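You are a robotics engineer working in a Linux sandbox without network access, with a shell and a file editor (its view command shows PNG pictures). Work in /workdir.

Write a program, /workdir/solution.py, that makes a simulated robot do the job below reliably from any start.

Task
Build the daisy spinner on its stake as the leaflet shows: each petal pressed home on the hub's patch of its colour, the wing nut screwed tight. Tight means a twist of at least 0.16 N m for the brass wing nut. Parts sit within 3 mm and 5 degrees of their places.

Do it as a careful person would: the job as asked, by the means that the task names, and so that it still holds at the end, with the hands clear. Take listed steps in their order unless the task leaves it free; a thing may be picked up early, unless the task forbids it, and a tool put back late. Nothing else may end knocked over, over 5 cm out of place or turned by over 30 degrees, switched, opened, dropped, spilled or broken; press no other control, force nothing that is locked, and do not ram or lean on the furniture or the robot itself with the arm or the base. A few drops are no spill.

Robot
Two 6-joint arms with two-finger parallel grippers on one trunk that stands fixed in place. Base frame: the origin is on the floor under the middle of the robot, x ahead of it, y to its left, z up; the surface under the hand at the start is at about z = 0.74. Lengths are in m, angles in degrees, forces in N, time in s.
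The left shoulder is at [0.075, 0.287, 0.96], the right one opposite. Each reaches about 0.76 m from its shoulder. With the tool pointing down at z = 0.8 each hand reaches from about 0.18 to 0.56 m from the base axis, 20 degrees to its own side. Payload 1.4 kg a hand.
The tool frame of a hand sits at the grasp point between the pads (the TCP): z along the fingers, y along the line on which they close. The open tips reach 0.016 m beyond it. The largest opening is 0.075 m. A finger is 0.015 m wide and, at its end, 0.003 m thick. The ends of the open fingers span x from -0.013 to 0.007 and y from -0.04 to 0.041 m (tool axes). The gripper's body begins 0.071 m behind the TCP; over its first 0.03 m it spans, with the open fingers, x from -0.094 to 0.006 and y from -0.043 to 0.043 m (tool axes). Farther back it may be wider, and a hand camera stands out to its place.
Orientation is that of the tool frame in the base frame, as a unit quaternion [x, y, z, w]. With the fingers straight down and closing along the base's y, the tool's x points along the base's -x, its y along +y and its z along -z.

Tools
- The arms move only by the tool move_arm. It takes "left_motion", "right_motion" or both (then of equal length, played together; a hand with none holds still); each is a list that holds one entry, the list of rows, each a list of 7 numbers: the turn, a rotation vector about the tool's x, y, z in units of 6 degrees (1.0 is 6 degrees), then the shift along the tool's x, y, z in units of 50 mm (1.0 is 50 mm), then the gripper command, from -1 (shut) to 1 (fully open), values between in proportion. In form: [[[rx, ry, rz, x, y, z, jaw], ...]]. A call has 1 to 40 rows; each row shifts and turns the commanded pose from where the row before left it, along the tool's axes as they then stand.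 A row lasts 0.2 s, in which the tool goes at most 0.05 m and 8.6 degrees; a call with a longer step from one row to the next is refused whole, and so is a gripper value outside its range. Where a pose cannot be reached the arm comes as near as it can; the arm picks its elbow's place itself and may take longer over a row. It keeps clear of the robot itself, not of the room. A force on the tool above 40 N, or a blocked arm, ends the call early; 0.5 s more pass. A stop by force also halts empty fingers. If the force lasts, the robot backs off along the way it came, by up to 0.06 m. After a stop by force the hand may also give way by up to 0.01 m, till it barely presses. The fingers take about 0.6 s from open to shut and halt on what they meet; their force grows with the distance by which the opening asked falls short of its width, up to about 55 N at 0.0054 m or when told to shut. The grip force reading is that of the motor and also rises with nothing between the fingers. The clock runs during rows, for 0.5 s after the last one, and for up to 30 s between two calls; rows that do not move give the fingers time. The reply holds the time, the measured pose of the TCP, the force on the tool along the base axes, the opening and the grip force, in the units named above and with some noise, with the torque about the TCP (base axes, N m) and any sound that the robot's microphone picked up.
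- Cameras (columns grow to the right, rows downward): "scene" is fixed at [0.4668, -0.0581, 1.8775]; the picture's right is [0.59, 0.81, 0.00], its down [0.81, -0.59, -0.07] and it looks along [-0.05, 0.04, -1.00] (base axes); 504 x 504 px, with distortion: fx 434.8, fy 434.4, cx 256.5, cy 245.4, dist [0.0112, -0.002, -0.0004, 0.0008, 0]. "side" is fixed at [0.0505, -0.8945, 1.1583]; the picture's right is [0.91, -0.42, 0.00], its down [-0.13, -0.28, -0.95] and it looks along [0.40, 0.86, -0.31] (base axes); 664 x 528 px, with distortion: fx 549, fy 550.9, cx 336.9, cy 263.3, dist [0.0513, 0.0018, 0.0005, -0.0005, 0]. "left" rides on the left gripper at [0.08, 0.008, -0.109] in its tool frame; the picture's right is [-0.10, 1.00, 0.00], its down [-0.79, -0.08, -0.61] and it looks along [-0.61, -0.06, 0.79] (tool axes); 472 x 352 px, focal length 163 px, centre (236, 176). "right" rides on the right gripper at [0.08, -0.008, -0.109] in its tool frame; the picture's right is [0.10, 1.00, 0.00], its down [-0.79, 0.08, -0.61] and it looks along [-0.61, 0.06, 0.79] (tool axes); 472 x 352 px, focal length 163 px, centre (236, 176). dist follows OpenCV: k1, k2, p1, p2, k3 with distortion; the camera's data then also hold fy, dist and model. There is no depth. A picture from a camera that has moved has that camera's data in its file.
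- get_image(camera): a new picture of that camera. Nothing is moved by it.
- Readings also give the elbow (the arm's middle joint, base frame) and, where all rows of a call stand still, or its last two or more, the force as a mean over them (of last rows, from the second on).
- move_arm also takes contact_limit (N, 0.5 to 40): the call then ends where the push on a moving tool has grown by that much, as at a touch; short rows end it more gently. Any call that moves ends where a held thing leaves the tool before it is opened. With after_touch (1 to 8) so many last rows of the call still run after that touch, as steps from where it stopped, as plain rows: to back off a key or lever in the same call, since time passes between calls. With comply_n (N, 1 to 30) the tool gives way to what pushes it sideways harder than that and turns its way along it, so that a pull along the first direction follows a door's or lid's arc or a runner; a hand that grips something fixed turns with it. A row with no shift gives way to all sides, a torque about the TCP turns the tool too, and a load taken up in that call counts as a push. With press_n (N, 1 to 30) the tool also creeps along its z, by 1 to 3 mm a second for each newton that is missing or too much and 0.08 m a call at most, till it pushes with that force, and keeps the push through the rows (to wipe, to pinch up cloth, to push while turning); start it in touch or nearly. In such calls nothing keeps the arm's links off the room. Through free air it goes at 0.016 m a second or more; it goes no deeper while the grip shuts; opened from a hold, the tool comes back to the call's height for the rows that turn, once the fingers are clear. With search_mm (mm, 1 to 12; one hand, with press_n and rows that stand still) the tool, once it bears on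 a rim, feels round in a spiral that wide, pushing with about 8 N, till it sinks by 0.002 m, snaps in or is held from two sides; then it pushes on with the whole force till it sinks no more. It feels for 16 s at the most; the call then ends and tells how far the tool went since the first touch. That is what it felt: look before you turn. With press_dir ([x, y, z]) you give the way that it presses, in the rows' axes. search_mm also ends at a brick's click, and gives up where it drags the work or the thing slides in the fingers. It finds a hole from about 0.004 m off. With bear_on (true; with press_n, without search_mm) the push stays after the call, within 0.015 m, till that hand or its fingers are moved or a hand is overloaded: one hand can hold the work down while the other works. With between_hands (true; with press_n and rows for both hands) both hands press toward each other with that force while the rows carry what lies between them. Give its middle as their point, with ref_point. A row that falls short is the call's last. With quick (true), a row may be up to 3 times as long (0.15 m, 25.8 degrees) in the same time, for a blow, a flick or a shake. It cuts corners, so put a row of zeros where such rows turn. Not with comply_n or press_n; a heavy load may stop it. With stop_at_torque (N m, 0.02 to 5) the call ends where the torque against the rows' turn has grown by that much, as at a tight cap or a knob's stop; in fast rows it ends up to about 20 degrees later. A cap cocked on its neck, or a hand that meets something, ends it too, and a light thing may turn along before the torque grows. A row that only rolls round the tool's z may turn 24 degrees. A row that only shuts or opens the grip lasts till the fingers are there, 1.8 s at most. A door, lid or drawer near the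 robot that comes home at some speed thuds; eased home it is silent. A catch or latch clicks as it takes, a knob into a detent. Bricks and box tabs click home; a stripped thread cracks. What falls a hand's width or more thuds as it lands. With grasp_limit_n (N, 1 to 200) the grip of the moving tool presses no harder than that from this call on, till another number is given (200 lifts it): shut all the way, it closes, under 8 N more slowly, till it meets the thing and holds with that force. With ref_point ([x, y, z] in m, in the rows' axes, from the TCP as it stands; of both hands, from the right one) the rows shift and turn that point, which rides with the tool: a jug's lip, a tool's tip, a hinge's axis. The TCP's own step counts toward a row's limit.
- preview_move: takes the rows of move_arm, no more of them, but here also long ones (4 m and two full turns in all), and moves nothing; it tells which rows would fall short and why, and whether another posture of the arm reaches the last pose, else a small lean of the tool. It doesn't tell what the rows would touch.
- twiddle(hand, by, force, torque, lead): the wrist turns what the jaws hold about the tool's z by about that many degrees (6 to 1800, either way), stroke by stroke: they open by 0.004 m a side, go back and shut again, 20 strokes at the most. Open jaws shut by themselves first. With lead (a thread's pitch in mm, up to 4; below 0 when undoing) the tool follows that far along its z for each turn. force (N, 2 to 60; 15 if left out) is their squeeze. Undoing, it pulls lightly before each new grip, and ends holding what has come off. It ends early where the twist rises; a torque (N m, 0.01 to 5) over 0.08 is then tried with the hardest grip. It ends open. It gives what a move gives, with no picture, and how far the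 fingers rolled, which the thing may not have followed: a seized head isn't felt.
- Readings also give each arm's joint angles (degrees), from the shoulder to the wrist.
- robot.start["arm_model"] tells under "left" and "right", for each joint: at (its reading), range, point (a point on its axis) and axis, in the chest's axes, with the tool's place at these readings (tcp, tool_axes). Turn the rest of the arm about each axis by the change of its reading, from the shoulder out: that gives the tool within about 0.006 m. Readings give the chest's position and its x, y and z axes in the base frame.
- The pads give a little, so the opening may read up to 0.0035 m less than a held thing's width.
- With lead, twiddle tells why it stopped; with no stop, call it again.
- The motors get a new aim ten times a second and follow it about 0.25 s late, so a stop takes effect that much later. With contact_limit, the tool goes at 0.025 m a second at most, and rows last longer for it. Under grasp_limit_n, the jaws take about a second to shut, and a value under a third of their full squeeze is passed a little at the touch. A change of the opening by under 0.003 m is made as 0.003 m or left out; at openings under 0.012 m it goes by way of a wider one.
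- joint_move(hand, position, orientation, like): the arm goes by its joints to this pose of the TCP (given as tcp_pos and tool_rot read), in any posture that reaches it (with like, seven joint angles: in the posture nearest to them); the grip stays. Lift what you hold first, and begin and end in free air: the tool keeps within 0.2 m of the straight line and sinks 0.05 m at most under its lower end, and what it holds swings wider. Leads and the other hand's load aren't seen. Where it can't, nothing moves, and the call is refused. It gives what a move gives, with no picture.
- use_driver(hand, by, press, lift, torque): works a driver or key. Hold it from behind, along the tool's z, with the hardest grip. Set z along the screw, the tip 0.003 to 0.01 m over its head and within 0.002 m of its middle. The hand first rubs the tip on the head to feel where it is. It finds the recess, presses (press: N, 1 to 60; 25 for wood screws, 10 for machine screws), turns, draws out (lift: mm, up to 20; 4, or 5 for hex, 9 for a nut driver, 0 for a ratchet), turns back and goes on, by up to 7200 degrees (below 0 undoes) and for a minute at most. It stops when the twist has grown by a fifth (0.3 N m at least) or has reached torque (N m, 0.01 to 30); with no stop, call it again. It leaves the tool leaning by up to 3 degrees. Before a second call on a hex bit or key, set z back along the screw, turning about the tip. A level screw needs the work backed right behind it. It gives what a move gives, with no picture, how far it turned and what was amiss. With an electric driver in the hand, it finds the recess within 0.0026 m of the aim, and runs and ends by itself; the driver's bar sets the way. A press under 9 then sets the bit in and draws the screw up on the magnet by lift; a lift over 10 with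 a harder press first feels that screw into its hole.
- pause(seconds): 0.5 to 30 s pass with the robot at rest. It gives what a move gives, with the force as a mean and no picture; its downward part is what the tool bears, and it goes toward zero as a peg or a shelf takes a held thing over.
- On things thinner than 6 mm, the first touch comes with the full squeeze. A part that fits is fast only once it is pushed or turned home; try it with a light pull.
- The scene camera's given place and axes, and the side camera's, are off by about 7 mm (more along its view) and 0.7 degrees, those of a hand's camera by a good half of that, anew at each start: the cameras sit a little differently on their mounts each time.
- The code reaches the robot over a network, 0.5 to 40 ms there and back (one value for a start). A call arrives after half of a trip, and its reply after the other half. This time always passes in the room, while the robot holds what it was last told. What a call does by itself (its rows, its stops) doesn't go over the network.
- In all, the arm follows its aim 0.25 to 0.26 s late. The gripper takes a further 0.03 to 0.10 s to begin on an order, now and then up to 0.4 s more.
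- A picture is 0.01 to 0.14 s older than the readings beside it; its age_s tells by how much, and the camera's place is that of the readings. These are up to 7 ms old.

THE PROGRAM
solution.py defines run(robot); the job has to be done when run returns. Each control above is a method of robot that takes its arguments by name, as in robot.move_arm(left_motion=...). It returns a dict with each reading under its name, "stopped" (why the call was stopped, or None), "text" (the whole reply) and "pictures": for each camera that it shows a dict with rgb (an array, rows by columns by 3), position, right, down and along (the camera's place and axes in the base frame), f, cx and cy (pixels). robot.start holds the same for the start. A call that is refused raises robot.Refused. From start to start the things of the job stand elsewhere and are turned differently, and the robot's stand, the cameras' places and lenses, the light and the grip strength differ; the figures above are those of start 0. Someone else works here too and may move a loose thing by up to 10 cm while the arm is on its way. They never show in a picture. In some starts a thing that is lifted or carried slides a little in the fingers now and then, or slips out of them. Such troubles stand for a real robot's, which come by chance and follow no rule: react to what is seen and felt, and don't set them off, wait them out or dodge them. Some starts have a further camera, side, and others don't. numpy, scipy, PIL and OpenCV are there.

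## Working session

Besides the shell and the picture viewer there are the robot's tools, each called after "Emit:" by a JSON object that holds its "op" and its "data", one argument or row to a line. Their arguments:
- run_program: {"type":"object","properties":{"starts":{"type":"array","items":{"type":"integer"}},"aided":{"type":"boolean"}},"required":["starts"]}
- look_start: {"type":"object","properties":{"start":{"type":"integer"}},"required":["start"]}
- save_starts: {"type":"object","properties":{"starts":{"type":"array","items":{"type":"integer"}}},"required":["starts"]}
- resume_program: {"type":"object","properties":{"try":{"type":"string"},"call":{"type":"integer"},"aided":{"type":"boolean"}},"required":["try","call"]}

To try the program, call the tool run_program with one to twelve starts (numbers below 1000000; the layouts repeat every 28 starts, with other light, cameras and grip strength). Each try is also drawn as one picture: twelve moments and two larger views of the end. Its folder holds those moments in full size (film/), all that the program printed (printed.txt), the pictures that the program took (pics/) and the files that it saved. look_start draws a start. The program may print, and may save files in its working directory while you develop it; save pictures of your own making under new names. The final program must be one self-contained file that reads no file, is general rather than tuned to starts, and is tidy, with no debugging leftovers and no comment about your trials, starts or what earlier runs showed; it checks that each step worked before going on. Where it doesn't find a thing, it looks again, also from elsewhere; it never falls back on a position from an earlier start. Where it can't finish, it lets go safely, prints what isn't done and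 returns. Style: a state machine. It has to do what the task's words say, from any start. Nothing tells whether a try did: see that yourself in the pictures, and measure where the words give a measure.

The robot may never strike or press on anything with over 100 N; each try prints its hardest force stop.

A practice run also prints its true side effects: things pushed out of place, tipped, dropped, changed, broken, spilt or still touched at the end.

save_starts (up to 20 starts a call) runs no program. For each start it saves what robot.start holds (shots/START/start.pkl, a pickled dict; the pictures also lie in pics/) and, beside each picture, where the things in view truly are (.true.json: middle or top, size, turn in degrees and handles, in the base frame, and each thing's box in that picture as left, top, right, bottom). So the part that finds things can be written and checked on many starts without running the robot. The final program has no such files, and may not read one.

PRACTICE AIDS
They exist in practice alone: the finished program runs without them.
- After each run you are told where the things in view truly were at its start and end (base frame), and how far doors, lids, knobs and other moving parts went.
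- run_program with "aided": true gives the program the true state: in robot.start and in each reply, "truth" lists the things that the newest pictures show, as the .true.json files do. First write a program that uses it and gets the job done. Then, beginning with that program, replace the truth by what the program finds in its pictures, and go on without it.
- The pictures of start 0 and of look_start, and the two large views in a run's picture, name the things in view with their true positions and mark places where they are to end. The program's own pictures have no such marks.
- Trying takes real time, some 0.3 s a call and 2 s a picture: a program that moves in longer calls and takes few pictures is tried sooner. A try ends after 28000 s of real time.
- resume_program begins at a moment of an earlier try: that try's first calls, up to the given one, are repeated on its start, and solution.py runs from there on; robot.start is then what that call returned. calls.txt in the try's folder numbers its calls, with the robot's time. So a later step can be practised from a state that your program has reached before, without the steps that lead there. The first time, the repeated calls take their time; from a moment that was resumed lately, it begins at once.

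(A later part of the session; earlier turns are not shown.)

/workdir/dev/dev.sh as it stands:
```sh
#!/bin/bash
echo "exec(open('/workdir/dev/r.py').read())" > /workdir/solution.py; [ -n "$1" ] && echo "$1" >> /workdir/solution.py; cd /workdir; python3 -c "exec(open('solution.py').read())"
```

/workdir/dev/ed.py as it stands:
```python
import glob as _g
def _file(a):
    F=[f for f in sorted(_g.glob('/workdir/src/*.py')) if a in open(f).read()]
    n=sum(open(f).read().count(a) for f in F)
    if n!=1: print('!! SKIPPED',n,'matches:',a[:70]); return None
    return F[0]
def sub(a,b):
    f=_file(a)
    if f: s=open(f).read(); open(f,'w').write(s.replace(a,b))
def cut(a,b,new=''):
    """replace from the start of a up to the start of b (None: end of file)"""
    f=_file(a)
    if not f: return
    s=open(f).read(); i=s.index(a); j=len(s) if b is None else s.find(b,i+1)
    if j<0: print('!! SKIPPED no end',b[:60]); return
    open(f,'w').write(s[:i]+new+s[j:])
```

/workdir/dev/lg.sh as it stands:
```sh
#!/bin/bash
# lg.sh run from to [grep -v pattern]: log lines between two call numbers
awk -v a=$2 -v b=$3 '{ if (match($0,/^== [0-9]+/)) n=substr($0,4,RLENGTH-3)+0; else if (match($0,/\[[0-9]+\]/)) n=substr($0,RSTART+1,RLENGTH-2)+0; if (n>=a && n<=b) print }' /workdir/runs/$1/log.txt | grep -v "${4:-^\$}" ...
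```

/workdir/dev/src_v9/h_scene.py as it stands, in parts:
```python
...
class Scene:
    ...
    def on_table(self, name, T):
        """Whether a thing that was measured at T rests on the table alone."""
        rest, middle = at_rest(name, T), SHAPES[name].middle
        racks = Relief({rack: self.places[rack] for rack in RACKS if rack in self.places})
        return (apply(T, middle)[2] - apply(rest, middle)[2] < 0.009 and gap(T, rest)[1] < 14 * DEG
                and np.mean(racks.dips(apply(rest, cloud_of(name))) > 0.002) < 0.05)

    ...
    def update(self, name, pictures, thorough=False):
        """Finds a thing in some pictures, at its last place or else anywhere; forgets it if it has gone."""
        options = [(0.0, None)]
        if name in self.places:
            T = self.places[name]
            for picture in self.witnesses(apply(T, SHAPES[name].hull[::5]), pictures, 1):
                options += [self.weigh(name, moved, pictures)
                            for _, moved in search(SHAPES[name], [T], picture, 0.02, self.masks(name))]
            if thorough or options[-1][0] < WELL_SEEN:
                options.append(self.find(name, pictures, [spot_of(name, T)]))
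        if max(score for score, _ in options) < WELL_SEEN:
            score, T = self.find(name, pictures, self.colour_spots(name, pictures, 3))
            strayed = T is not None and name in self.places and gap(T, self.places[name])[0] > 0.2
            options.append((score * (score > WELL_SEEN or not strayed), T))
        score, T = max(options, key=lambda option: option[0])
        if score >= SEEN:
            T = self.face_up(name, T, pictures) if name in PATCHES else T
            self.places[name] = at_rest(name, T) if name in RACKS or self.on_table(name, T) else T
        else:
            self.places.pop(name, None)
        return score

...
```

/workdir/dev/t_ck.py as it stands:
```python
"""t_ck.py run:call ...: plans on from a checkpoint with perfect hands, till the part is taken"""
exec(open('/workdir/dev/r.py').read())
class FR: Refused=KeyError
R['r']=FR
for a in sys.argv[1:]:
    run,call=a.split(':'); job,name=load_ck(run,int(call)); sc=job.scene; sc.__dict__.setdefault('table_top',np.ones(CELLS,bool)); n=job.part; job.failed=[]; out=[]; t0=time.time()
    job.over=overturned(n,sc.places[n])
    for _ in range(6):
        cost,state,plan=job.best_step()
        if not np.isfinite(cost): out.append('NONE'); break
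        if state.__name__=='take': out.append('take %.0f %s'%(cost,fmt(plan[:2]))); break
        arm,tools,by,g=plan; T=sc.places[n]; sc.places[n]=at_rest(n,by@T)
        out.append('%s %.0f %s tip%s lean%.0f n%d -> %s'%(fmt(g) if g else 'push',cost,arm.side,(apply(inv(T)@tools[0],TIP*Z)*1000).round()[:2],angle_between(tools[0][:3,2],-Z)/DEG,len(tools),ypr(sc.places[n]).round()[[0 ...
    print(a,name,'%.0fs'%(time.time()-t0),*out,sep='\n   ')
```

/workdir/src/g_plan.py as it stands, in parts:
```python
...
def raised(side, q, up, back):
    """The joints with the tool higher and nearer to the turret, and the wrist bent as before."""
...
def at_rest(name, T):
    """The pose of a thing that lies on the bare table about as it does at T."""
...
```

```bash
cd /workdir; cut -c1-170 runs/067_start201/log.txt | grep -v "update\|find_mount" | head -60
```

```text
== 0 t0 cpu1 wake None None
== 4 t529 cpu1 find_stake None None
== 5 t529 cpu8 calibrate None None
== 49 t601 cpu12 search None right
== 52 t608 cpu13 choose None None
== 52 t608 cpu13 study orange None
== 58 t619 cpu14 decide orange left
   [58] best_take [ 54.3  -2.7   1.7 594.8 268.7 741.6] False -> (inf,None,None,None) 
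   [58] best_slide [ 54.3  -2.7   1.7 594.8 268.7 741.6] -> (31.99,left,.,[  0.    0.    0.   -8.  -18.3   0. ],None) 
   [58] best_take [ 54.3   0.  -13.  588.  249.  744.1] False -> (8.767,left,G(p24 [2. 0. 6.] o28),[ 54.3   0.   -7.  587.5 249.4 744. ]) 
   [58] best_take [ 54.3  -2.7   1.7 594.8 268.7 741.6] False -> (inf,None,None,None) 
   [58] best_slide [ 54.3  -2.7   1.7 594.8 268.7 741.6] -> (29.64,left,.,[  0.    0.    0.   -8.  -18.3   0. ],None) 
   [58] best_take [ 54.3   0.  -13.  588.  249.  744.1] False -> (8.767,left,G(p24 [2. 0. 6.] o28),[ 54.3   0.   -7.  587.5 249.4 744. ]) 
== 58 t619 cpu20 slide orange left
   [61] sight orange [ 54.3  -2.7   1.7 594.8 268.7 741.6] -> [ 57.1  -1.8   0.2 598.7 266.2 742.8] 
   [63] sight orange [ 57.1  -1.8   0.2 598.7 266.2 742.8] -> [ 57.3  -1.8   0.2 598.8 266.2 742.9] 
   [64] down miss [ 0.8 -0.1  3.4] F[-0. -1.  2.]
== 66 t635 cpu20 study orange left
== 72 t643 cpu21 decide orange left
   [72] best_take [ 51.3  -0.8  -1.  588.3 256.9 746.8] False -> (12.09,left,G(p36 [2. 0. 6.] o22),[ 51.3  -0.8  -1.  588.3 256.9 746.8]) 
== 72 t643 cpu23 take orange left
   [75] sight orange [ 51.3  -0.8  -1.  588.3 256.9 746.8] -> [ 50.7   0.    0.3 586.8 257.1 748.8] 
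   [77] sight orange [ 50.7   0.    0.3 586.8 257.1 748.8] -> [ 50.7  -0.4   0.6 588.9 259.4 746.3] 
   [78] down miss [0.4 0.8 1.8] F[ 1. -0. -0.]
   [79] sight orange [ 50.7  -0.4   0.6 588.9 259.4 746.3] -> [ 50.5   0.1   0.5 587.3 258.1 747.3] 
   [80] down miss [0.1 1.  0.9] F[1. 1. 0.]
   [81] sight orange [ 50.5   0.1   0.5 587.3 258.1 747.3] -> [ 50.6   0.4  -0.2 587.6 258.3 748.1] 
   [82] grip 0 200 -> None w13.6
   [84] check_hold  -> 0.7256 chg [-0.   0.1  0.3  0.4  0.1  1.2] plan [-0.   0.1  0.3 -0.   0.1  1.2] w13.6
== 84 t655 cpu23 carry orange left
   [84] best_put left G(p36 [ 2. -0.  5.] o22) False -> ([ 90.    0.    0.  339.  318.  744.5],[ 90.    0.  -13.  339.  318.  741.6]) 
   [87] check_hold  -> 0.6578 chg [-0.5 -0.4  0.7  0.4 -0.2 -0.1] plan [-0.5 -0.3  1.   0.3 -0.1  1.1] w13.6
   [87] bare  -> True 
   [89] down miss [0.9 0.3 3.8] F[-1. -2.  4.]
   [90] grip 0.021 -> None w20.4
== 91 t666 cpu25 choose orange left
== 91 t666 cpu25 study orange left
== 97 t675 cpu26 decide orange left
   [97] best_take [ 89.5   0.  -13.  342.8 315.2 741.6] False -> (2.42,left,G(p-24 [0. 0. 6.] o28),[ 89.5   0.   -7.  342.2 315.2 741.4]) 
== 97 t675 cpu26 take orange left
   [100] sight orange [ 89.5   0.  -13.  342.8 315.2 741.6] -> [ 89.4   0.9 -12.6 342.2 314.1 741.5] 
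   [102] sight orange [ 89.4   0.9 -12.6 342.2 314.1 741.5] -> [ 89.5   0.8 -12.7 342.3 314.  741.3] 
   [103] down miss [-1.1  0.2  1. ] F[-0.  1.  7.]
   [104] sight orange [ 89.5   0.8 -12.7 342.3 314.  741.3] -> [ 89.5   0.7 -12.8 342.1 313.8 740.9] 
   [105] grip 0 200 -> None w13.6
   [107] check_hold  -> 0.685 chg [ 1.2 -2.5 -0.2  0.4  0.1 -0.5] plan [ 1.2 -2.5 -0.2 -0.1  0.1 -0.6] w13.2
== 107 t685 cpu27 carry orange left
   [107] best_put left G(p-26 [1. 0. 6.] o28) False -> ([-176.     0.     0.   548.6  104.8  787.8],None) 
== 107 t685 cpu27 build_petal orange left
   [110] check_hold  -> 0.7566 chg [-1.   2.3  0.1 -0.4 -0.1  0. ] plan [ 0.2 -0.2 -0.1 -0.5  0.  -0.7] w13.2
   [113] check_hold  -> 0.7331 chg [ 0.1 -0.1 -0.1  0.2  0.3  0.1] plan [ 0.3 -0.3 -0.2 -0.2  0.4 -0.5] w13.2
   [113] track  -> 0.681 [124.4   0.4  -2.4 580.  107.8 775.3]
   [117] check_hold  -> 0.7945 chg [-0.5 -0.1  0.  -0.1 -0.3  0.1] plan [-0.2 -0.4 -0.2 -0.4  0.1 -0.5] w13.2
   [117] track  -> 0.6696 [124.4   0.2  -2.3 578.6 108.  775.2]
   [117] sight_seat  -> [-175.6    2.1   -1.   549.2  105.5  786. ] rel [-0.3  0.2  0.  -1.9  0.8 12.6]
   [119] settle x2 miss [-0.3 -0.4  0.1] F[-0.  0. -0.]
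   [120] down miss [0.5 0.1 9. ] F[-2.  1.  3.]
   [122] check_hold  -> 0.7634 chg [ 0.1  0.2  0.   0.1 -0.   0.1] plan [-0.2 -0.3 -0.1 -0.3  0.1 -0.4] w13.2
   [122] track  -> 0.6137 [124.9   0.9  -2.3 579.1 108.6 776.5]
   [122] sight_seat  -> [-175.1    2.4   -0.4  549.6  106.   787.1] rel [-0.5 -0.6 -0.3  2.2 -0.5 10.5]
```

```bash
cd /workdir && python3 - <<'P'
exec(open('/workdir/dev/ed.py').read())
sub("self.places[name] = at_rest(name, T) if name in RACKS or self.on_table(name, T) else T",
    "self.places[name] = at_rest(name, T) if name in RACKS or self.on_table(name, T) else self.raised(name, T, T[:3, 3] + Z)")
P
sed -i 's/^class FR: Refused=KeyError$/class FR: Refused=KeyError\ndef angle_between(a,b): return math.acos(float(np.clip(unit(a)@unit(b),-1,1)))/' dev/t_ck.py
dev/dev.sh; rm -rf dev/src_v10; cp -r src dev/src_v10; df -h /workdir | tail -1
```

```text
/dev/vda        252G  8.7G   73G  11% /
```

Emit:
{"op": "run_program", "data": {
  "starts": [200,210,211,212,213,214,215,216,217,218],
  "aided": true
}}

```text
start 200: the program ran to its end; ended at 1494 s after 1049 calls; force stops 0; side effects: none; picture: runs/068_start200/film.png
truly, at the start (base frame, m): spinner hub middle [0.521, 0.204, 0.752], turned 99.0 degrees; daisy centre middle [0.621, 0.105, 0.748], turned 5.0 degrees; red petal middle [0.416, -0.342, 0.758], turned 171.0 degrees; orange petal middle [0.729, -0.022, 0.748], turned 137.0 degrees; yellow petal middle [0.291, -0.197, 0.748], turned 121.0 degrees; green petal middle [0.369, -0.001, 0.748], turned -84.0 degrees; blue petal middle [0.552, -0.192, 0.748], turned -8.0 degrees; purple petal middle [0.665, 0.119, 0.748], turned 3.0 degrees; brass wing nut middle [0.414, 0.167, 0.748], turned -14.0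 degrees; right petal rack middle [0.403, -0.269, 0.754], turned -129.0 degrees; spinner stake middle [0.465, 0.03, 0.787], turned -135.0 degrees
truly, at the end (base frame, m): spinner hub middle [0.545, -0.051, 0.788], turned -46.0 degrees; daisy centre middle [0.545, -0.051, 0.808], turned 156.0 degrees; red petal middle [0.6, -0.106, 0.795], turned -45.0 degrees; orange petal middle [0.621, -0.034, 0.795], turned -46.0 degrees; yellow petal middle [0.565, 0.024, 0.795], turned -46.0 degrees; green petal middle [0.491, 0.006, 0.795], turned -46.0 degrees; blue petal middle [0.47, -0.068, 0.795], turned -45.0 degrees; purple petal middle [0.525, -0.125, 0.795], turned -46.0 degrees; brass wing nut middle [0.545, -0.051, 0.83], turned 30.0 degrees; clay pot middle [0.382, -0.707, 0.777], turned -135.0 degrees; right petal rack middle [0.403, -0.269, 0.754], turned -129.0 degrees
[292] build_petal: the left arm was stopped in row 4 (left hand): the arm was blocked; the commanded pose is now the measured one
[350] build_petal: the left arm was stopped in row 3 (left hand): the arm was blocked; the commanded pose is now the measured one
[606] build_petal: the left arm was stopped in row 4 (left hand): the arm was blocked; the commanded pose is now the measured one
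[618] turn_hub: the fingertips did not get down between the patches
[740] build_petal: the left arm was stopped in row 4 (left hand): the arm was blocked; the commanded pose is now the measured one
[1048] the daisy spinner is built
y -0/1/0/0 o -0/-2/0/0 r -0/1/0/1 p -1/1/0/0 b -1/-2/0/1 g 1/-1/0/0 nutz 0
cpu 159 mem 346

start 210: the program ran to its end; ended at 1529 s after 1053 calls; force stops 0; side effects: none; picture: runs/068_start210/film.png
truly, at the start (base frame, m): spinner hub middle [0.351, 0.3, 0.752], turned 54.0 degrees; daisy centre middle [0.365, -0.057, 0.748], turned -101.0 degrees; red petal middle [0.323, -0.069, 0.748], turned 116.0 degrees; orange petal middle [0.684, 0.106, 0.748], turned 165.0 degrees; yellow petal middle [0.399, -0.237, 0.76], turned -106.0 degrees; green petal middle [0.554, 0.404, 0.75], turned 108.0 degrees; blue petal middle [0.544, -0.267, 0.75], turned 77.0 degrees; purple petal middle [0.546, 0.143, 0.748], turned 67.0 degrees; brass wing nut middle [0.538, -0.077, 0.748], turned 49.0 degrees; right petal rack middle [0.413, -0.195, 0.754], turned -92.0 degrees; left petal rack middle [0.543, 0.305, 0.754], turned 101.0 degrees; spinner stake middle [0.458, 0.05, 0.787], turned -90.0 degrees
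truly, at the end (base frame, m): spinner hub middle [0.575, 0.05, 0.788], turned -10.0 degrees; daisy centre middle [0.575, 0.05, 0.808], turned -6.0 degrees; red petal middle [0.652, 0.036, 0.795], turned -10.0 degrees; orange petal middle [0.625, 0.109, 0.795], turned -9.0 degrees; yellow petal middle [0.547, 0.122, 0.795], turned -9.0 degrees; green petal middle [0.498, 0.063, 0.795], turned -10.0 degrees; blue petal middle [0.525, -0.009, 0.795], turned -9.0 degrees; purple petal middle [0.604, -0.022, 0.795], turned -9.0 degrees; brass wing nut middle [0.575, 0.05, 0.83], turned -28.0 degrees
[254] take: the yellow is not where it was
[482] turn_hub: the fingertips did not get down between the patches
[1052] the daisy spinner is built
y -1/2/0/1 o -1/-0/0/1 r 0/-0/0/0 p -0/3/0/1 b -1/-0/0/1 g 0/1/0/0 nutz 0
cpu 144 mem 350

start 211: the program ran to its end; ended at 1473 s after 1039 calls; force stops 0; side effects: ds rack right was pushed out of place; picture: runs/068_start211/film.png
truly, at the start (base frame, m): spinner hub middle [0.379, 0.274, 0.752], turned -48.0 degrees; daisy centre middle [0.337, -0.106, 0.748], turned 163.0 degrees; red petal middle [0.623, -0.096, 0.748], turned 36.0 degrees; orange petal middle [0.693, 0.039, 0.748], turned 1.0 degrees; yellow petal middle [0.385, -0.289, 0.748], turned 80.0 degrees; green petal middle [0.586, 0.295, 0.749], turned 163.0 degrees; blue petal middle [0.371, -0.173, 0.748], turned 100.0 degrees; purple petal middle [0.405, 0.089, 0.748], turned -126.0 degrees; brass wing nut middle [0.478, -0.081, 0.748], turned 28.0 degrees; spinner stake middle [0.458, 0.0, 0.787], turned -90.0 degrees; right petal rack middle [0.55, -0.23, 0.754], turned -90.0 degrees; left petal rack middle [0.592,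 0.21, 0.754], turned 66.0 degrees
truly, at the end (base frame, m): spinner hub middle [0.568, 0.0, 0.788], turned -7.0 degrees; daisy centre middle [0.568, 0.0, 0.808], turned 90.0 degrees; red petal middle [0.645, -0.01, 0.795], turned -7.0 degrees; orange petal middle [0.615, 0.061, 0.795], turned -6.0 degrees; yellow petal middle [0.536, 0.07, 0.795], turned -6.0 degrees; green petal middle [0.491, 0.008, 0.795], turned -6.0 degrees; blue petal middle [0.522, -0.063, 0.795], turned -5.0 degrees; purple petal middle [0.6, -0.071, 0.795], turned -7.0 degrees; brass wing nut middle [0.568, 0.0, 0.83], turned 149.0 degrees; right petal rack middle [0.411, -0.309, 0.754], turned -140.0 degrees
[141] take: the orange is not where it was
[163] take: the orange is not where it was
[401] take: the orange is not where it was
[595] take: the fingers did not get down beside the blue
[616] take: the fingers did not get down beside the blue
[1038] the daisy spinner is built
y -1/2/0/1 o -1/-1/0/1 r -0/-1/0/0 p -0/2/0/0 b -0/1/0/2 g -1/1/0/1 nutz 0
cpu 130 mem 329

start 212: the program ran to its end; ended at 1167 s after 786 calls; force stops 0; side effects: none; picture: runs/068_start212/film.png
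truly, at the start (base frame, m): spinner hub middle [0.268, 0.07, 0.752], turned 3.0 degrees; daisy centre middle [0.293, -0.262, 0.748], turned 170.0 degrees; red petal middle [0.513, -0.166, 0.748], turned 17.0 degrees; orange petal middle [0.568, 0.012, 0.748], turned -159.0 degrees; yellow petal middle [0.395, -0.322, 0.771], turned 141.0 degrees; green petal middle [0.437, 0.182, 0.771], turned -86.0 degrees; blue petal middle [0.569, -0.36, 0.753], turned 150.0 degrees; purple petal middle [0.497, 0.185, 0.771], turned 154.0 degrees; brass wing nut middle [0.31, -0.16, 0.748], turned 89.0 degrees; spinner stake middle [0.358, -0.05, 0.787], turned -90.0 degrees; right petal rack middle [0.456, -0.324, 0.754], turned -99.0 degrees; left petal rack middle [0.499, 0.177, 0.754], turned 94.0 degrees
truly, at the end (base frame, m): spinner hub middle [0.473, -0.05, 0.788], turned -2.0 degrees; daisy centre middle [0.472, -0.05, 0.808], turned 113.0 degrees; red petal middle [0.551, -0.052, 0.795], turned -1.0 degrees; orange petal middle [0.515, 0.015, 0.795], turned -2.0 degrees; yellow petal middle [0.435, 0.017, 0.795], turned -1.0 degrees; green petal middle [0.395, -0.047, 0.796], turned -3.0 degrees; blue petal middle [0.43, -0.115, 0.796], turned -2.0 degrees; purple petal middle [0.51, -0.117, 0.795], turned -2.0 degrees; brass wing nut middle [0.472, -0.05, 0.83], turned -60.0 degrees; right petal rack middle [0.456, -0.324, 0.754], turned -99.0 degrees
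[785] the daisy spinner is built
y -1/2/0/1 o -1/-1/0/0 r 0/1/0/1 p -1/1/0/0 b -0/-2/1/0 g 0/-0/1/-1 nutz 0
cpu 120 mem 350

start 213: the program ran to its end; ended at 1414 s after 1042 calls; force stops 0; side effects: none; picture: runs/068_start213/film.png
truly, at the start (base frame, m): spinner hub middle [0.466, 0.239, 0.752], turned 34.0 degrees; daisy centre middle [0.516, -0.009, 0.748], turned -142.0 degrees; red petal middle [0.427, 0.009, 0.748], turned -54.0 degrees; orange petal middle [0.603, 0.188, 0.748], turned -83.0 degrees; yellow petal middle [0.357, -0.16, 0.748], turned 96.0 degrees; green petal middle [0.419, 0.402, 0.771], turned -93.0 degrees; blue petal middle [0.617, -0.182, 0.757], turned 150.0 degrees; purple petal middle [0.578, 0.417, 0.755], turned 36.0 degrees; brass wing nut middle [0.323, 0.012, 0.748], turned -97.0 degrees; right petal rack middle [0.539, -0.14, 0.754], turned -92.0 degrees; spinner stake middle [0.457, 0.1, 0.787], turned -90.0 degrees; left petal rack middle [0.481, 0.39, 0.754], turned 87.0 degrees
truly, at the end (base frame, m): spinner hub middle [0.572, 0.101, 0.788], turned 16.0 degrees; daisy centre middle [0.571, 0.101, 0.81], turned -170.0 degrees; red petal middle [0.647, 0.121, 0.794], turned 15.0 degrees; orange petal middle [0.592, 0.175, 0.795], turned 16.0 degrees; yellow petal middle [0.515, 0.153, 0.795], turned 16.0 degrees; green petal middle [0.497, 0.079, 0.796], turned 16.0 degrees; blue petal middle [0.549, 0.027, 0.793], turned 13.0 degrees; purple petal middle [0.628, 0.047, 0.795], turned 15.0 degrees; brass wing nut middle [0.638, 0.171, 0.748], turned 132.0 degrees; left petal rack middle [0.48, 0.389, 0.754], turned 87.0 degrees
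[663] take: the nut is not where it was
[690] build_on_axle: the centre was not seen where it should be
[799] run_nut: the nut was not seen on the axle
[815] tighten: the nut was not seen on the axle
[823] run_nut: the nut was not seen on the axle
[829] run_nut: the nut was not seen on the axle
[925] slide: the nut is not where it was
[1041] not done: not built in are nut
y -1/2/0/0 o -1/-2/0/0 r -0/-1/-1/-1 p -0/0/0/-1 b -1/-4/-2/-3 g 0/0/1/0 nutz -82
cpu 189 mem 345

start 214: the program ran to its end; ended at 1068 s after 749 calls; force stops 0; side effects: none; picture: runs/068_start214/film.png
truly, at the start (base frame, m): spinner hub middle [0.3, 0.164, 0.752], turned -154.0 degrees; daisy centre middle [0.242, -0.219, 0.748], turned 137.0 degrees; red petal middle [0.379, -0.305, 0.748], turned -66.0 degrees; orange petal middle [0.558, 0.326, 0.756], turned -145.0 degrees; yellow petal middle [0.31, -0.146, 0.748], turned -155.0 degrees; green petal middle [0.304, 0.342, 0.748], turned -70.0 degrees; blue petal middle [0.555, -0.119, 0.748], turned -114.0 degrees; purple petal middle [0.465, 0.138, 0.749], turned 180.0 degrees; brass wing nut middle [0.401, -0.051, 0.748], turned -9.0 degrees; left petal rack middle [0.461, 0.303, 0.754], turned 89.0 degrees; right petal rack middle [0.465, -0.211, 0.754], turned -81.0 degrees; spinner stake middle [0.358, 0.05, 0.787], turned -90.0 degrees
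truly, at the end (base frame, m): spinner hub middle [0.471, 0.05, 0.788], turned 8.0 degrees; daisy centre middle [0.471, 0.05, 0.808], turned 65.0 degrees; red petal middle [0.548, 0.06, 0.795], turned 7.0 degrees; orange petal middle [0.501, 0.121, 0.795], turned 8.0 degrees; yellow petal middle [0.423, 0.111, 0.795], turned 7.0 degrees; green petal middle [0.393, 0.04, 0.795], turned 7.0 degrees; blue petal middle [0.44, -0.021, 0.796], turned 8.0 degrees; purple petal middle [0.519, -0.011, 0.795], turned 7.0 degrees; brass wing nut middle [0.471, 0.05, 0.83], turned 179.0 degrees; left petal rack middle [0.46, 0.303, 0.754], turned 88.0 degrees
[748] the daisy spinner is built
y -0/0/0/-1 o -1/-1/0/0 r -0/-1/0/-1 p -0/0/0/-1 b -1/-2/1/0 g 1/-1/0/-1 nutz 0
cpu 75 mem 336

start 215: the program ran to its end; ended at 1193 s after 857 calls; force stops 0; side effects: none; picture: runs/068_start215/film.png
truly, at the start (base frame, m): spinner hub middle [0.404, 0.159, 0.752], turned 152.0 degrees; daisy centre middle [0.437, -0.062, 0.748], turned 155.0 degrees; red petal middle [0.429, -0.209, 0.771], turned -80.0 degrees; orange petal middle [0.395, 0.397, 0.748], turned -174.0 degrees; yellow petal middle [0.441, -0.032, 0.758], turned 70.0 degrees; green petal middle [0.591, 0.17, 0.748], turned 15.0 degrees; blue petal middle [0.548, -0.278, 0.748], turned -29.0 degrees; purple petal middle [0.506, 0.319, 0.771], turned 143.0 degrees; brass wing nut middle [0.592, -0.053, 0.748], turned 161.0 degrees; right petal rack middle [0.428, -0.2, 0.754], turned -80.0 degrees; left petal rack middle [0.506, 0.311, 0.754], turned 83.0 degrees; spinner stake middle [0.458, 0.05, 0.787], turned -90.0 degrees
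truly, at the end (base frame, m): spinner hub middle [0.573, 0.05, 0.788], turned -2.0 degrees; daisy centre middle [0.573, 0.05, 0.808], turned 158.0 degrees; red petal middle [0.651, 0.047, 0.795], turned -2.0 degrees; orange petal middle [0.615, 0.115, 0.795], turned -1.0 degrees; yellow petal middle [0.536, 0.118, 0.795], turned -2.0 degrees; green petal middle [0.495, 0.054, 0.795], turned -3.0 degrees; blue petal middle [0.532, -0.015, 0.795], turned -1.0 degrees; purple petal middle [0.61, -0.018, 0.795], turned -3.0 degrees; brass wing nut middle [0.573, 0.05, 0.83], turned 149.0 degrees; left petal rack middle [0.506, 0.311, 0.754], turned 83.0 degrees
[856] the daisy spinner is built
y -1/1/0/0 o -1/-1/0/1 r 0/-0/0/0 p -1/1/0/-1 b -1/-0/0/1 g 0/-1/0/-1 nutz 0
cpu 94 mem 346

start 216: the program ran to its end; ended at 1455 s after 995 calls; force stops 0; side effects: none; picture: runs/068_start216/film.png
truly, at the start (base frame, m): spinner hub middle [0.253, 0.057, 0.752], turned -101.0 degrees; daisy centre middle [0.521, -0.268, 0.748], turned -140.0 degrees; red petal middle [0.511, 0.204, 0.748], turned 145.0 degrees; orange petal middle [0.389, 0.167, 0.748], turned 144.0 degrees; yellow petal middle [0.597, -0.119, 0.771], turned -161.0 degrees; green petal middle [0.218, 0.286, 0.771], turned -77.0 degrees; blue petal middle [0.599, 0.13, 0.748], turned 141.0 degrees; purple petal middle [0.459, -0.025, 0.748], turned 43.0 degrees; brass wing nut middle [0.481, -0.225, 0.748], turned 45.0 degrees; spinner stake middle [0.394, 0.041, 0.787], turned -45.0 degrees; left petal rack middle [0.28, 0.291, 0.754], turned 103.0 degrees; daisy spinner leaflet middle [0.657, 0.316, 0.873], turned -47.0 degrees; right petal rack middle [0.631, -0.068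, 0.754], turned -41.0 degrees
truly, at the end (base frame, m): spinner hub middle [0.477, 0.122, 0.788], turned 39.0 degrees; daisy centre middle [0.476, 0.122, 0.808], turned -88.0 degrees; red petal middle [0.537, 0.172, 0.795], turned 39.0 degrees; orange petal middle [0.465, 0.198, 0.795], turned 39.0 degrees; yellow petal middle [0.404, 0.149, 0.795], turned 38.0 degrees; green petal middle [0.415, 0.074, 0.795], turned 38.0 degrees; blue petal middle [0.488, 0.046, 0.795], turned 40.0 degrees; purple petal middle [0.549, 0.096, 0.795], turned 40.0 degrees; brass wing nut middle [0.476, 0.122, 0.83], turned 165.0 degrees; clay pot middle [0.297, 0.764, 0.795], turned -45.0 degrees; left petal rack middle [0.28, 0.291, 0.754], turned 103.0 degrees
[115] take: the fingers did not get down beside the purple
[466] take: the fingers did not get down beside the purple
[523] build_petal: the purple petal did not snap home; it may be upside down
[677] take: there is no free way for the left arm
[791] carry: the right arm was stopped in row 6 (right hand): the held thing left the tool; the commanded pose is now the measured one
[813] carry: the right arm was stopped in row 9 (right hand): the held thing left the tool; the commanded pose is now the measured one
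[859] take: the fingers did not get down beside the nut
[994] the daisy spinner is built
y -0/1/0/-1 o -1/-0/0/0 r 0/1/0/0 p -1/2/0/1 b -1/-1/0/1 g 0/-2/0/-1 nutz 0
cpu 142 mem 345

start 217: the program ran to its end; ended at 1111 s after 788 calls; force stops 0; side effects: none; picture: runs/068_start217/film.png
truly, at the start (base frame, m): spinner hub middle [0.49, 0.22, 0.752], turned -2.0 degrees; daisy centre middle [0.291, 0.001, 0.748], turned 122.0 degrees; red petal middle [0.264, -0.028, 0.749], turned -58.0 degrees; orange petal middle [0.429, 0.017, 0.748], turned -101.0 degrees; yellow petal middle [0.605, -0.003, 0.748], turned -75.0 degrees; green petal middle [0.283, 0.415, 0.752], turned -14.0 degrees; blue petal middle [0.649, -0.159, 0.748], turned -4.0 degrees; purple petal middle [0.446, 0.474, 0.749], turned 25.0 degrees; brass wing nut middle [0.316, -0.134, 0.748], turned 66.0 degrees; left petal rack middle [0.418, 0.375, 0.754], turned 109.0 degrees; right petal rack middle [0.5, -0.13, 0.754], turned -90.0 degrees; spinner stake middle [0.407, 0.1, 0.787], turned -90.0 degrees
truly, at the end (base frame, m): spinner hub middle [0.525, 0.1, 0.788], turned -6.0 degrees; daisy centre middle [0.525, 0.1, 0.808], turned -18.0 degrees; red petal middle [0.602, 0.092, 0.795], turned -5.0 degrees; orange petal middle [0.572, 0.161, 0.795], turned -7.0 degrees; yellow petal middle [0.493, 0.17, 0.795], turned -6.0 degrees; green petal middle [0.447, 0.108, 0.795], turned -6.0 degrees; blue petal middle [0.478, 0.038, 0.795], turned -6.0 degrees; purple petal middle [0.557, 0.029, 0.795], turned -7.0 degrees; brass wing nut middle [0.525, 0.1, 0.83], turned 44.0 degrees; left petal rack middle [0.418, 0.375, 0.754], turned 109.0 degrees
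[787] the daisy spinner is built
y -1/1/0/0 o -1/-2/0/-1 r -1/0/0/1 p -0/0/0/-1 b -0/-2/0/0 g 0/0/0/0 nutz 0
cpu 89 mem 344

start 218: the program ran to its end; ended at 1275 s after 873 calls; force stops 0; side effects: none; picture: runs/068_start218/film.png
truly, at the start (base frame, m): spinner hub middle [0.338, 0.306, 0.752], turned 76.0 degrees; daisy centre middle [0.288, 0.176, 0.748], turned -59.0 degrees; red petal middle [0.295, -0.105, 0.748], turned 0.0 degrees; orange petal middle [0.606, 0.359, 0.771], turned 18.0 degrees; yellow petal middle [0.557, 0.186, 0.748], turned 70.0 degrees; green petal middle [0.483, 0.386, 0.771], turned -102.0 degrees; blue petal middle [0.579, -0.194, 0.75], turned 14.0 degrees; purple petal middle [0.6, 0.033, 0.748], turned -4.0 degrees; brass wing nut middle [0.356, 0.185, 0.748], turned -89.0 degrees; spinner stake middle [0.407, 0.1, 0.787], turned -90.0 degrees; right petal rack middle [0.471, -0.144, 0.754], turned -83.0 degrees; left petal rack middle [0.542, 0.364, 0.754], turned 78.0 degrees
truly, at the end (base frame, m): spinner hub middle [0.524, 0.1, 0.788], turned -6.0 degrees; daisy centre middle [0.524, 0.1, 0.808], turned 107.0 degrees; red petal middle [0.601, 0.093, 0.795], turned -5.0 degrees; orange petal middle [0.57, 0.162, 0.795], turned -6.0 degrees; yellow petal middle [0.491, 0.17, 0.795], turned -6.0 degrees; green petal middle [0.446, 0.109, 0.795], turned -6.0 degrees; blue petal middle [0.478, 0.038, 0.795], turned -5.0 degrees; purple petal middle [0.556, 0.03, 0.795], turned -7.0 degrees; brass wing nut middle [0.524, 0.1, 0.83], turned -17.0 degrees
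[872] the daisy spinner is built
y -1/2/0/0 o -1/-1/0/0 r -1/1/0/1 p -1/1/0/-1 b -1/-1/0/1 g 1/-1/0/0 nutz 0
cpu 110 mem 348
```

```bash
cd /workdir; grep "^==\|^\[" runs/068_start211/log.txt | grep -v "choose\|decide\|study" | cut -c1-60 | awk '{printf "%s | ", $0} NR%3==0{print ""}' | head -40
```

```text
== 0 t0 cpu1 wake None None | == 4 t4 cpu1 find_stake None None | == 5 t4 cpu7 calibrate None None | 
== 57 t94 cpu14 take purple aside left | == 67 t105 cpu14 carry purple aside left | == 82 t129 cpu23 take nut aside right | 
== 92 t148 cpu24 carry nut aside right | == 105 t176 cpu36 take red aside right | == 119 t192 cpu36 carry red aside right | 
== 132 t214 cpu43 take orange aside right | [141] take: the orange is not where it was | == 141 t226 cpu44 recover orange aside right | 
== 143 t228 cpu44 calibrate orange aside right | == 143 t228 cpu44 search orange aside right | == 152 t249 cpu49 take orange aside left | 
[163] take: the orange is not where it was | == 163 t272 cpu50 recover orange aside right | == 165 t275 cpu50 calibrate orange aside right | 
== 165 t275 cpu50 search orange aside right | == 174 t295 cpu55 take orange aside left | == 186 t319 cpu56 carry orange aside right | 
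== 189 t326 cpu57 carry orange aside right | == 192 t330 cpu58 carry orange aside right | == 199 t346 cpu59 search orange aside right | 
== 208 t363 cpu63 take hub left | == 218 t374 cpu63 carry hub left | == 218 t374 cpu63 build_on_axle hub left | 
[237] the hub is on | == 240 t398 cpu64 turn_hub hub left | == 253 t413 cpu64 turn_hub hub left | 
== 264 t425 cpu65 turn_hub hub left | == 284 t451 cpu68 take yellow right | == 294 t462 cpu68 carry yellow right | 
== 307 t480 cpu73 take yellow right | == 317 t491 cpu73 carry yellow right | == 317 t491 cpu73 build_petal yellow right | 
[344] the yellow is on | == 348 t512 cpu74 turn_hub yellow right | == 366 t536 cpu77 search orange right | 
== 375 t556 cpu79 take orange right | == 385 t570 cpu80 carry orange right | == 398 t587 cpu82 take orange right | 
[401] take: the orange is not where it was | == 401 t590 cpu82 recover orange right | == 401 t590 cpu83 calibrate orange right | 
== 401 t590 cpu83 search orange right | == 410 t606 cpu85 take orange right | == 422 t616 cpu85 carry orange right | 
== 422 t616 cpu85 build_petal orange right | [451] the orange is on | == 455 t639 cpu87 turn_hub orange right | 
== 474 t666 cpu89 take red left | == 484 t676 cpu90 carry red left | == 484 t676 cpu90 build_petal red left | 
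[506] the red is on | == 510 t698 cpu91 turn_hub red left | == 528 t721 cpu93 take purple left | 
== 538 t732 cpu94 carry purple left | == 538 t732 cpu94 build_petal purple left | [561] the purple is on | 
== 565 t757 cpu95 turn_hub purple left | == 584 t786 cpu99 take blue right | [595] take: the fingers did not get down beside the blue | 
== 595 t799 cpu99 recover blue right | == 596 t801 cpu99 calibrate blue right | == 596 t801 cpu99 search blue right | 
== 605 t817 cpu104 take blue right | [616] take: the fingers did not get down beside the blue | == 616 t830 cpu104 recover blue right | 
== 617 t831 cpu104 calibrate blue right | == 617 t831 cpu104 search blue right | == 626 t849 cpu108 take blue right | 
== 636 t862 cpu109 carry blue right | == 649 t882 cpu112 take blue right | == 659 t892 cpu113 carry blue right | 
== 659 t892 cpu113 build_petal blue right | [687] the blue is on | == 691 t918 cpu114 turn_hub blue right | 
== 713 t950 cpu117 take green left | == 723 t964 cpu118 carry green left | == 736 t981 cpu120 take green left | 
== 748 t999 cpu120 carry green right | == 748 t999 cpu120 build_petal green right | [768] the green is on | 
== 778 t1028 cpu121 take centre right | == 790 t1040 cpu122 carry centre right | == 790 t1040 cpu122 build_on_axle centre right | 
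[810] the centre is on | == 821 t1079 cpu124 take nut left | == 831 t1089 cpu124 carry nut left | 
== 831 t1089 cpu124 build_on_axle nut left | [850] the nut is on | == 852 t1112 cpu125 run_nut nut left | 
== 865 t1136 cpu126 run_nut nut right | == 871 t1150 cpu126 run_nut nut right | == 877 t1161 cpu126 run_nut nut right | 
== 883 t1174 cpu126 run_nut nut right | == 890 t1186 cpu126 run_nut nut right | == 897 t1199 cpu126 run_nut nut right | 
== 903 t1211 cpu126 run_nut nut right | == 909 t1224 cpu127 run_nut nut right | == 915 t1235 cpu127 run_nut nut right | 
== 921 t1248 cpu127 run_nut nut right | == 930 t1263 cpu127 run_nut nut right | == 936 t1278 cpu127 run_nut nut right | 
== 945 t1292 cpu127 run_nut nut right | == 951 t1306 cpu127 run_nut nut right | == 957 t1316 cpu128 run_nut nut right | 
== 963 t1331 cpu128 run_nut nut right | == 969 t1342 cpu128 run_nut nut right | == 975 t1357 cpu128 run_nut nut right | 
== 981 t1368 cpu128 run_nut nut right | == 988 t1383 cpu128 run_nut nut right | == 997 t1397 cpu128 run_nut nut right | 
== 1003 t1410 cpu129 run_nut nut right | == 1009 t1422 cpu129 run_nut nut right | == 1018 t1438 cpu129 tighten nut right | 
== 1036 t1466 cpu130 leave_nut nut left | == 1036 t1466 cpu130 put_away nut left | == 1036 t1466 cpu130 put_away nut left | 
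```

View /workdir/runs/068_start211/film.png

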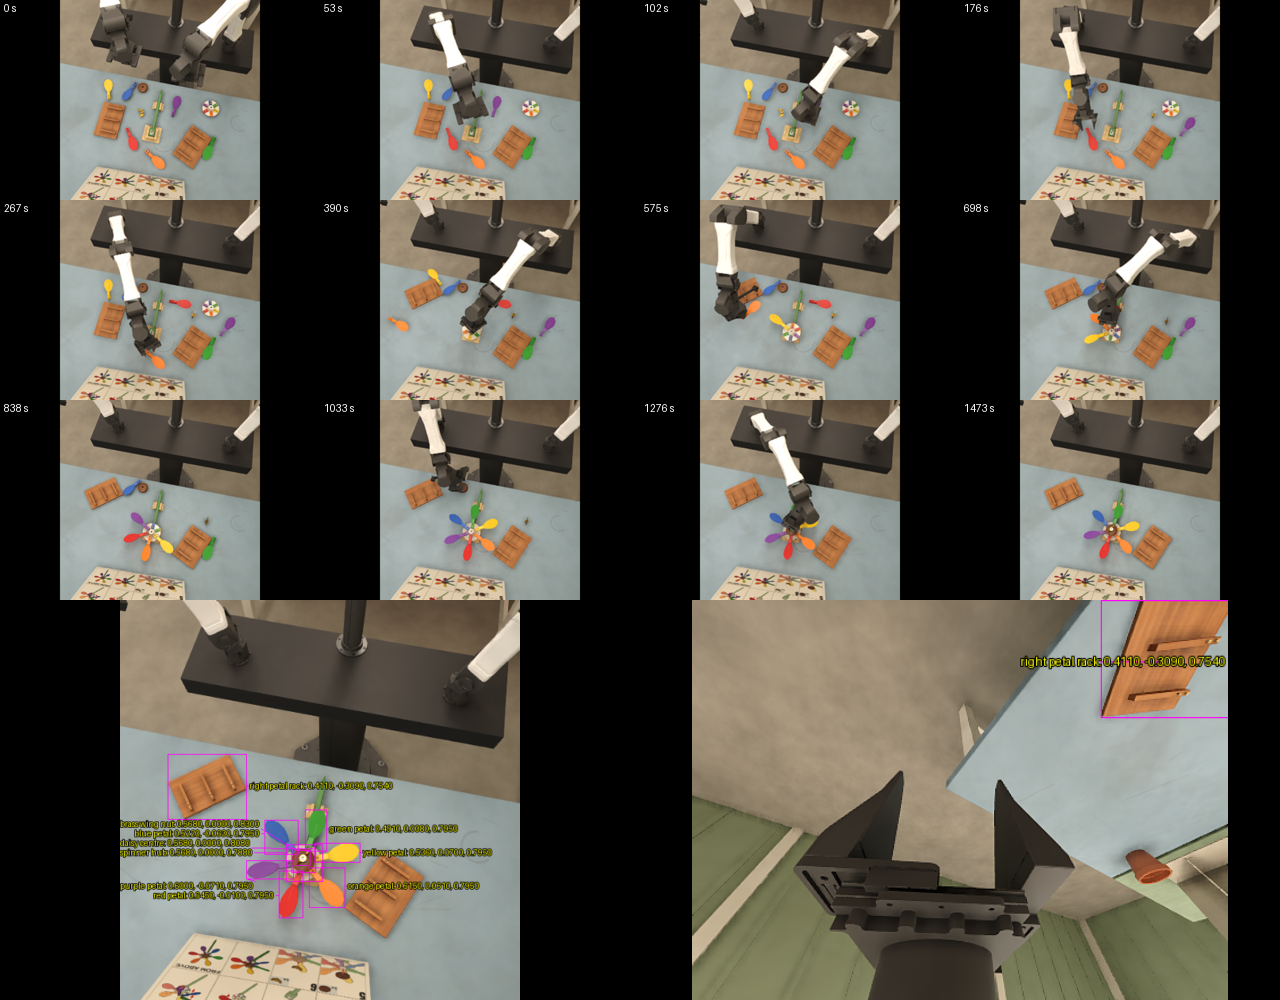

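```bash
cd /workdir && W=190 dev/lg.sh 068_start211 126 200 "xxxx" | head -90
```

```text
== 126 t203 cpu37 choose red aside right
== 126 t203 cpu38 study orange aside right
 [132] update orange -> 0.7131 [62. 0. -13. 687.2 -0.5 741.6] rib -0.7
 [132] update first rack -> 0.8072 [66.3 0. 0. 604.7 213. 740. ]
== 132 t214 cpu39 decide orange aside right
 [132] best_take [62. 0. -13. 687.2 -0.5 741.6] True -> (26.64,right,G(p50 [1. 0. 7.] o22),[62. 0. -13. 687.2 -0.5 741.6]) 
 [132] best_slide [62. 0. -13. 687.2 -0.5 741.6] -> (11.58,left,.,[-13. 0. 0. 17.8 154.8 0. ],None) 
 [132] best_take [48.9 0. -13. 687.2 -0.5 741.6] True -> (21.81,right,G(p50 [1. 0. 7.] o28),[48.9 0. -7. 686.8 -0.1 741.4]) 
== 132 t214 cpu43 take orange aside right
 [135] sight orange [62. 0. -13. 687.2 -0.5 741.6] -> [60.9 0.6 -12.6 684.7 4.3 742.4] 
 [137] sight orange [60.9 0.6 -12.6 684.7 4.3 742.4] -> [60.5 0.3 -13.1 684.3 4.8 742.2] 
 [138] down miss [3.7 4. 14.2] F[-0. -0. 1.]
 [139] sight orange [60.5 0.3 -13.1 684.3 4.8 742.2] -> [61.1 0.3 -13.3 682.8 2.5 743.3] 
 [140] down miss [0.4 1.6 4.6] F[2. 1. -0.]
[141] take: the orange is not where it was
== 141 t226 cpu44 recover orange aside right
== 143 t228 cpu44 calibrate orange aside right
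== 143 t228 cpu44 search orange aside right
 [146] update hub -> 0.7181 [-47.6 0. 0. 390.7 268.9 740. ]
 [146] update red -> 0.84 [90.4 0. -13. 396.6 59.4 741.6] rib -0.4
 [146] update orange -> 0.7544 [60.9 0. -13. 678.7 -3.1 741.6] rib -0.4
 [146] update yellow -> 0.8376 [-158.3 7.8 -7.9 448.8 -261.5 758.9] rib -0.3
 [146] update green -> 0.8712 [-18. -2.5 -41.7 548.3 300.9 743.6] rib -0.4
 [146] update blue -> 0.7937 [-20. 0. -13. 341.6 -155.5 741.6] rib -0.5
 [146] update purple -> 0.8439 [150.4 0. -13. 511.9 342.5 741.6] rib -0.3
 [146] update first rack -> 0.7941 [66.3 0. 0. 602.3 207.4 740. ]
 [146] update second rack -> 0.7541 [-89.7 0. 0. 563. -226.4 740. ]
 [146] update centre -> 0.9286 [2.2 0. 0. 353. -105.2 740. ]
 [146] update nut -> 0.6976 [163.9 0. 0. 448.5 186.8 740. ]
== 146 t236 cpu45 choose orange aside None
== 146 t236 cpu45 study orange aside None
 [152] update orange -> 0.7666 [61.4 0. -13. 683.4 -2.8 741.6] rib -1.1
== 152 t249 cpu46 decide orange aside left
 [152] best_take [61.4 0. -13. 683.4 -2.8 741.6] True -> (29.71,right,G(p50 [11. 0. 7.] o42),[41.4 0. -7. 679.7 -0.3 741.4]) 
 [152] best_slide [61.4 0. -13. 683.4 -2.8 741.6] -> (14.51,left,.,[-13. 0. 0. 18.2 153.9 0. ],None) 
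 [152] best_take [48.4 0. -13. 683.4 -2.8 741.6] True -> (23.68,right,G(p50 [1. 0. 7.] o28),[48.4 0. -7. 682.9 -2.4 741.4]) 
== 152 t249 cpu49 take orange aside left
 [157] sight orange [61.4 0. -13. 683.4 -2.8 741.6] -> [61.2 0.3 -13.1 686.1 -0.4 742.5] 
 [159] sight orange [61.2 0.3 -13.1 686.1 -0.4 742.5] -> [61.2 -0.1 -12.7 687. 0.7 741.8] 
 [160] down miss [1.6 1.7 7.2] F[-2. -0. 0.]
 [161] sight orange [61.2 -0.1 -12.7 687. 0.7 741.8] -> [61.4 0.3 -9.9 685.1 2. 743.1] 
 [162] down miss [1.8 0.9 3.8] F[-2. -2. 2.]
[163] take: the orange is not where it was
== 163 t272 cpu50 recover orange aside right
== 165 t275 cpu50 calibrate orange aside right
== 165 t275 cpu50 search orange aside right
 [168] update hub -> 0.715 [-47.6 0. 0. 390.6 268.9 740. ]
 [168] update red -> 0.8429 [90.5 0. -13. 396.8 59.4 741.6] rib -0.4
 [168] update orange -> 0.7543 [60.9 -0. -13. 678.7 -3.1 741.6] rib -0.4
 [168] update yellow -> 0.831 [-158.3 8. -8.1 448.7 -261.5 759.1] rib -0.3
 [168] update green -> 0.8751 [-18. -2.4 -41.3 548.2 301.1 743.4] rib -0.5
 [168] update blue -> 0.8021 [-19.9 0. -13. 341.6 -155.5 741.6] rib -0.5
 [168] update purple -> 0.8461 [150.4 0. -13. 512. 342.5 741.6] rib -0.3
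 [168] update first rack -> 0.7962 [66.4 0. 0. 602.2 207.4 740. ]
 [168] update second rack -> 0.7576 [-89.7 0. 0. 563. -226.4 740. ]
 [168] update centre -> 0.9276 [2.5 0. 0. 353. -105.2 740. ]
 [168] update nut -> 0.6967 [163.9 0. 0. 448.5 186.8 740. ]
== 168 t282 cpu51 choose orange aside None
== 168 t282 cpu51 study orange aside None
 [174] update orange -> 0.7528 [61. 0. -13. 683. -2.7 741.6] rib -1.0
== 174 t295 cpu52 decide orange aside left
 [174] best_take [61. 0. -13. 683. -2.7 741.6] True -> (33.75,right,G(p50 [1. 0. 7.] o22),[61. 0. -13. 683. -2.7 741.6]) 
 [174] best_slide [61. 0. -13. 683. -2.7 741.6] -> (16.66,left,.,[0. 0. 0. -14.1 -14.1 0. ],G(p-2 [87. 6. 12.] o20)) 
 [174] best_take [61. 0. -13. 668.8 -16.8 741.6] True -> (20.7,right,G(p44 [2. 0. 6.] o22),[61. 0. -13. 668.8 -16.8 741.6]) 
== 174 t295 cpu55 take orange aside left
 [179] sight orange [61. 0. -13. 683. -2.7 741.6] -> [61.1 0.7 -13.2 684.3 1.8 742.7] 
 [181] sight orange [61.1 0.7 -13.2 684.3 1.8 742.7] -> [60.8 0.7 -13.3 683.6 1.3 743.1] 
 [182] down miss [0.4 0.2 4. ] F[-2. -1. 0.]
 [183] sight orange [60.8 0.7 -13.3 683.6 1.3 743.1] -> [60.9 0.5 -14.2 684.3 3. 743. ] 
 [184] grip 0 200 -> None w13.3
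 [186] check_hold -> 0.4703 chg [-0.1 -37.3 -0.3 0.9 0.1 7.5] plan [-0.1 -37.3 -0.3 2.3 0.1 5.6] w13.3
== 186 t319 cpu56 carry orange aside right
 [186] best_put right G(p13 [-0. -0. 1.] o22) True -> ([-90. 0. 0. 453. -322.1 744.5],[-90. 0. -13. 453. -322.1 741.6]) 
 [189] check_hold -> 0.6735 chg [0.1 -16.5 -0.2 -3.4 -0.2 5.9] plan [0. -53.8 -0.4 -4. -0.1 8.3] w13.3
== 189 t326 cpu57 carry orange aside right
 [189] best_put right G(p-4 [2. 0. -5.] o22) True -> ([-123.4 14.6 -13.4 428.1 -391.9 763.5],[-120. 0. -13. 425.5 -390.6 741.6]) 
 [192] check_hold -> 0.3702 chg [0.1 0.4 -0.2 -0.3 0. 0.2] plan [0.2 -53.4 -0.6 -4.3 -0.1 8.2] w13.3
 [192] bare -> False 
== 192 t330 cpu58 carry orange aside right
 [192] best_put right G(p-3 [2. 0. -6.] o22) True -> ([86.6 14.6 -13.4 608.1 -420.1 763.5],[90. 0. -13. 611. -420. 741.6]) 
 [195] check_hold -> 0.6199 chg [0. 0.6 0.9 -0.8 0.1 -0.8] plan [-0.2 -52.9 0.2 -4.1 0.1 7.1] w13.3
 [195] bare -> True 
 [197] down miss [0.8 -6.7 9.9] F[-1. -1. 3.]
 [198] grip 0.021 -> None w21.7
== 199 t346 cpu59 search orange aside right
```

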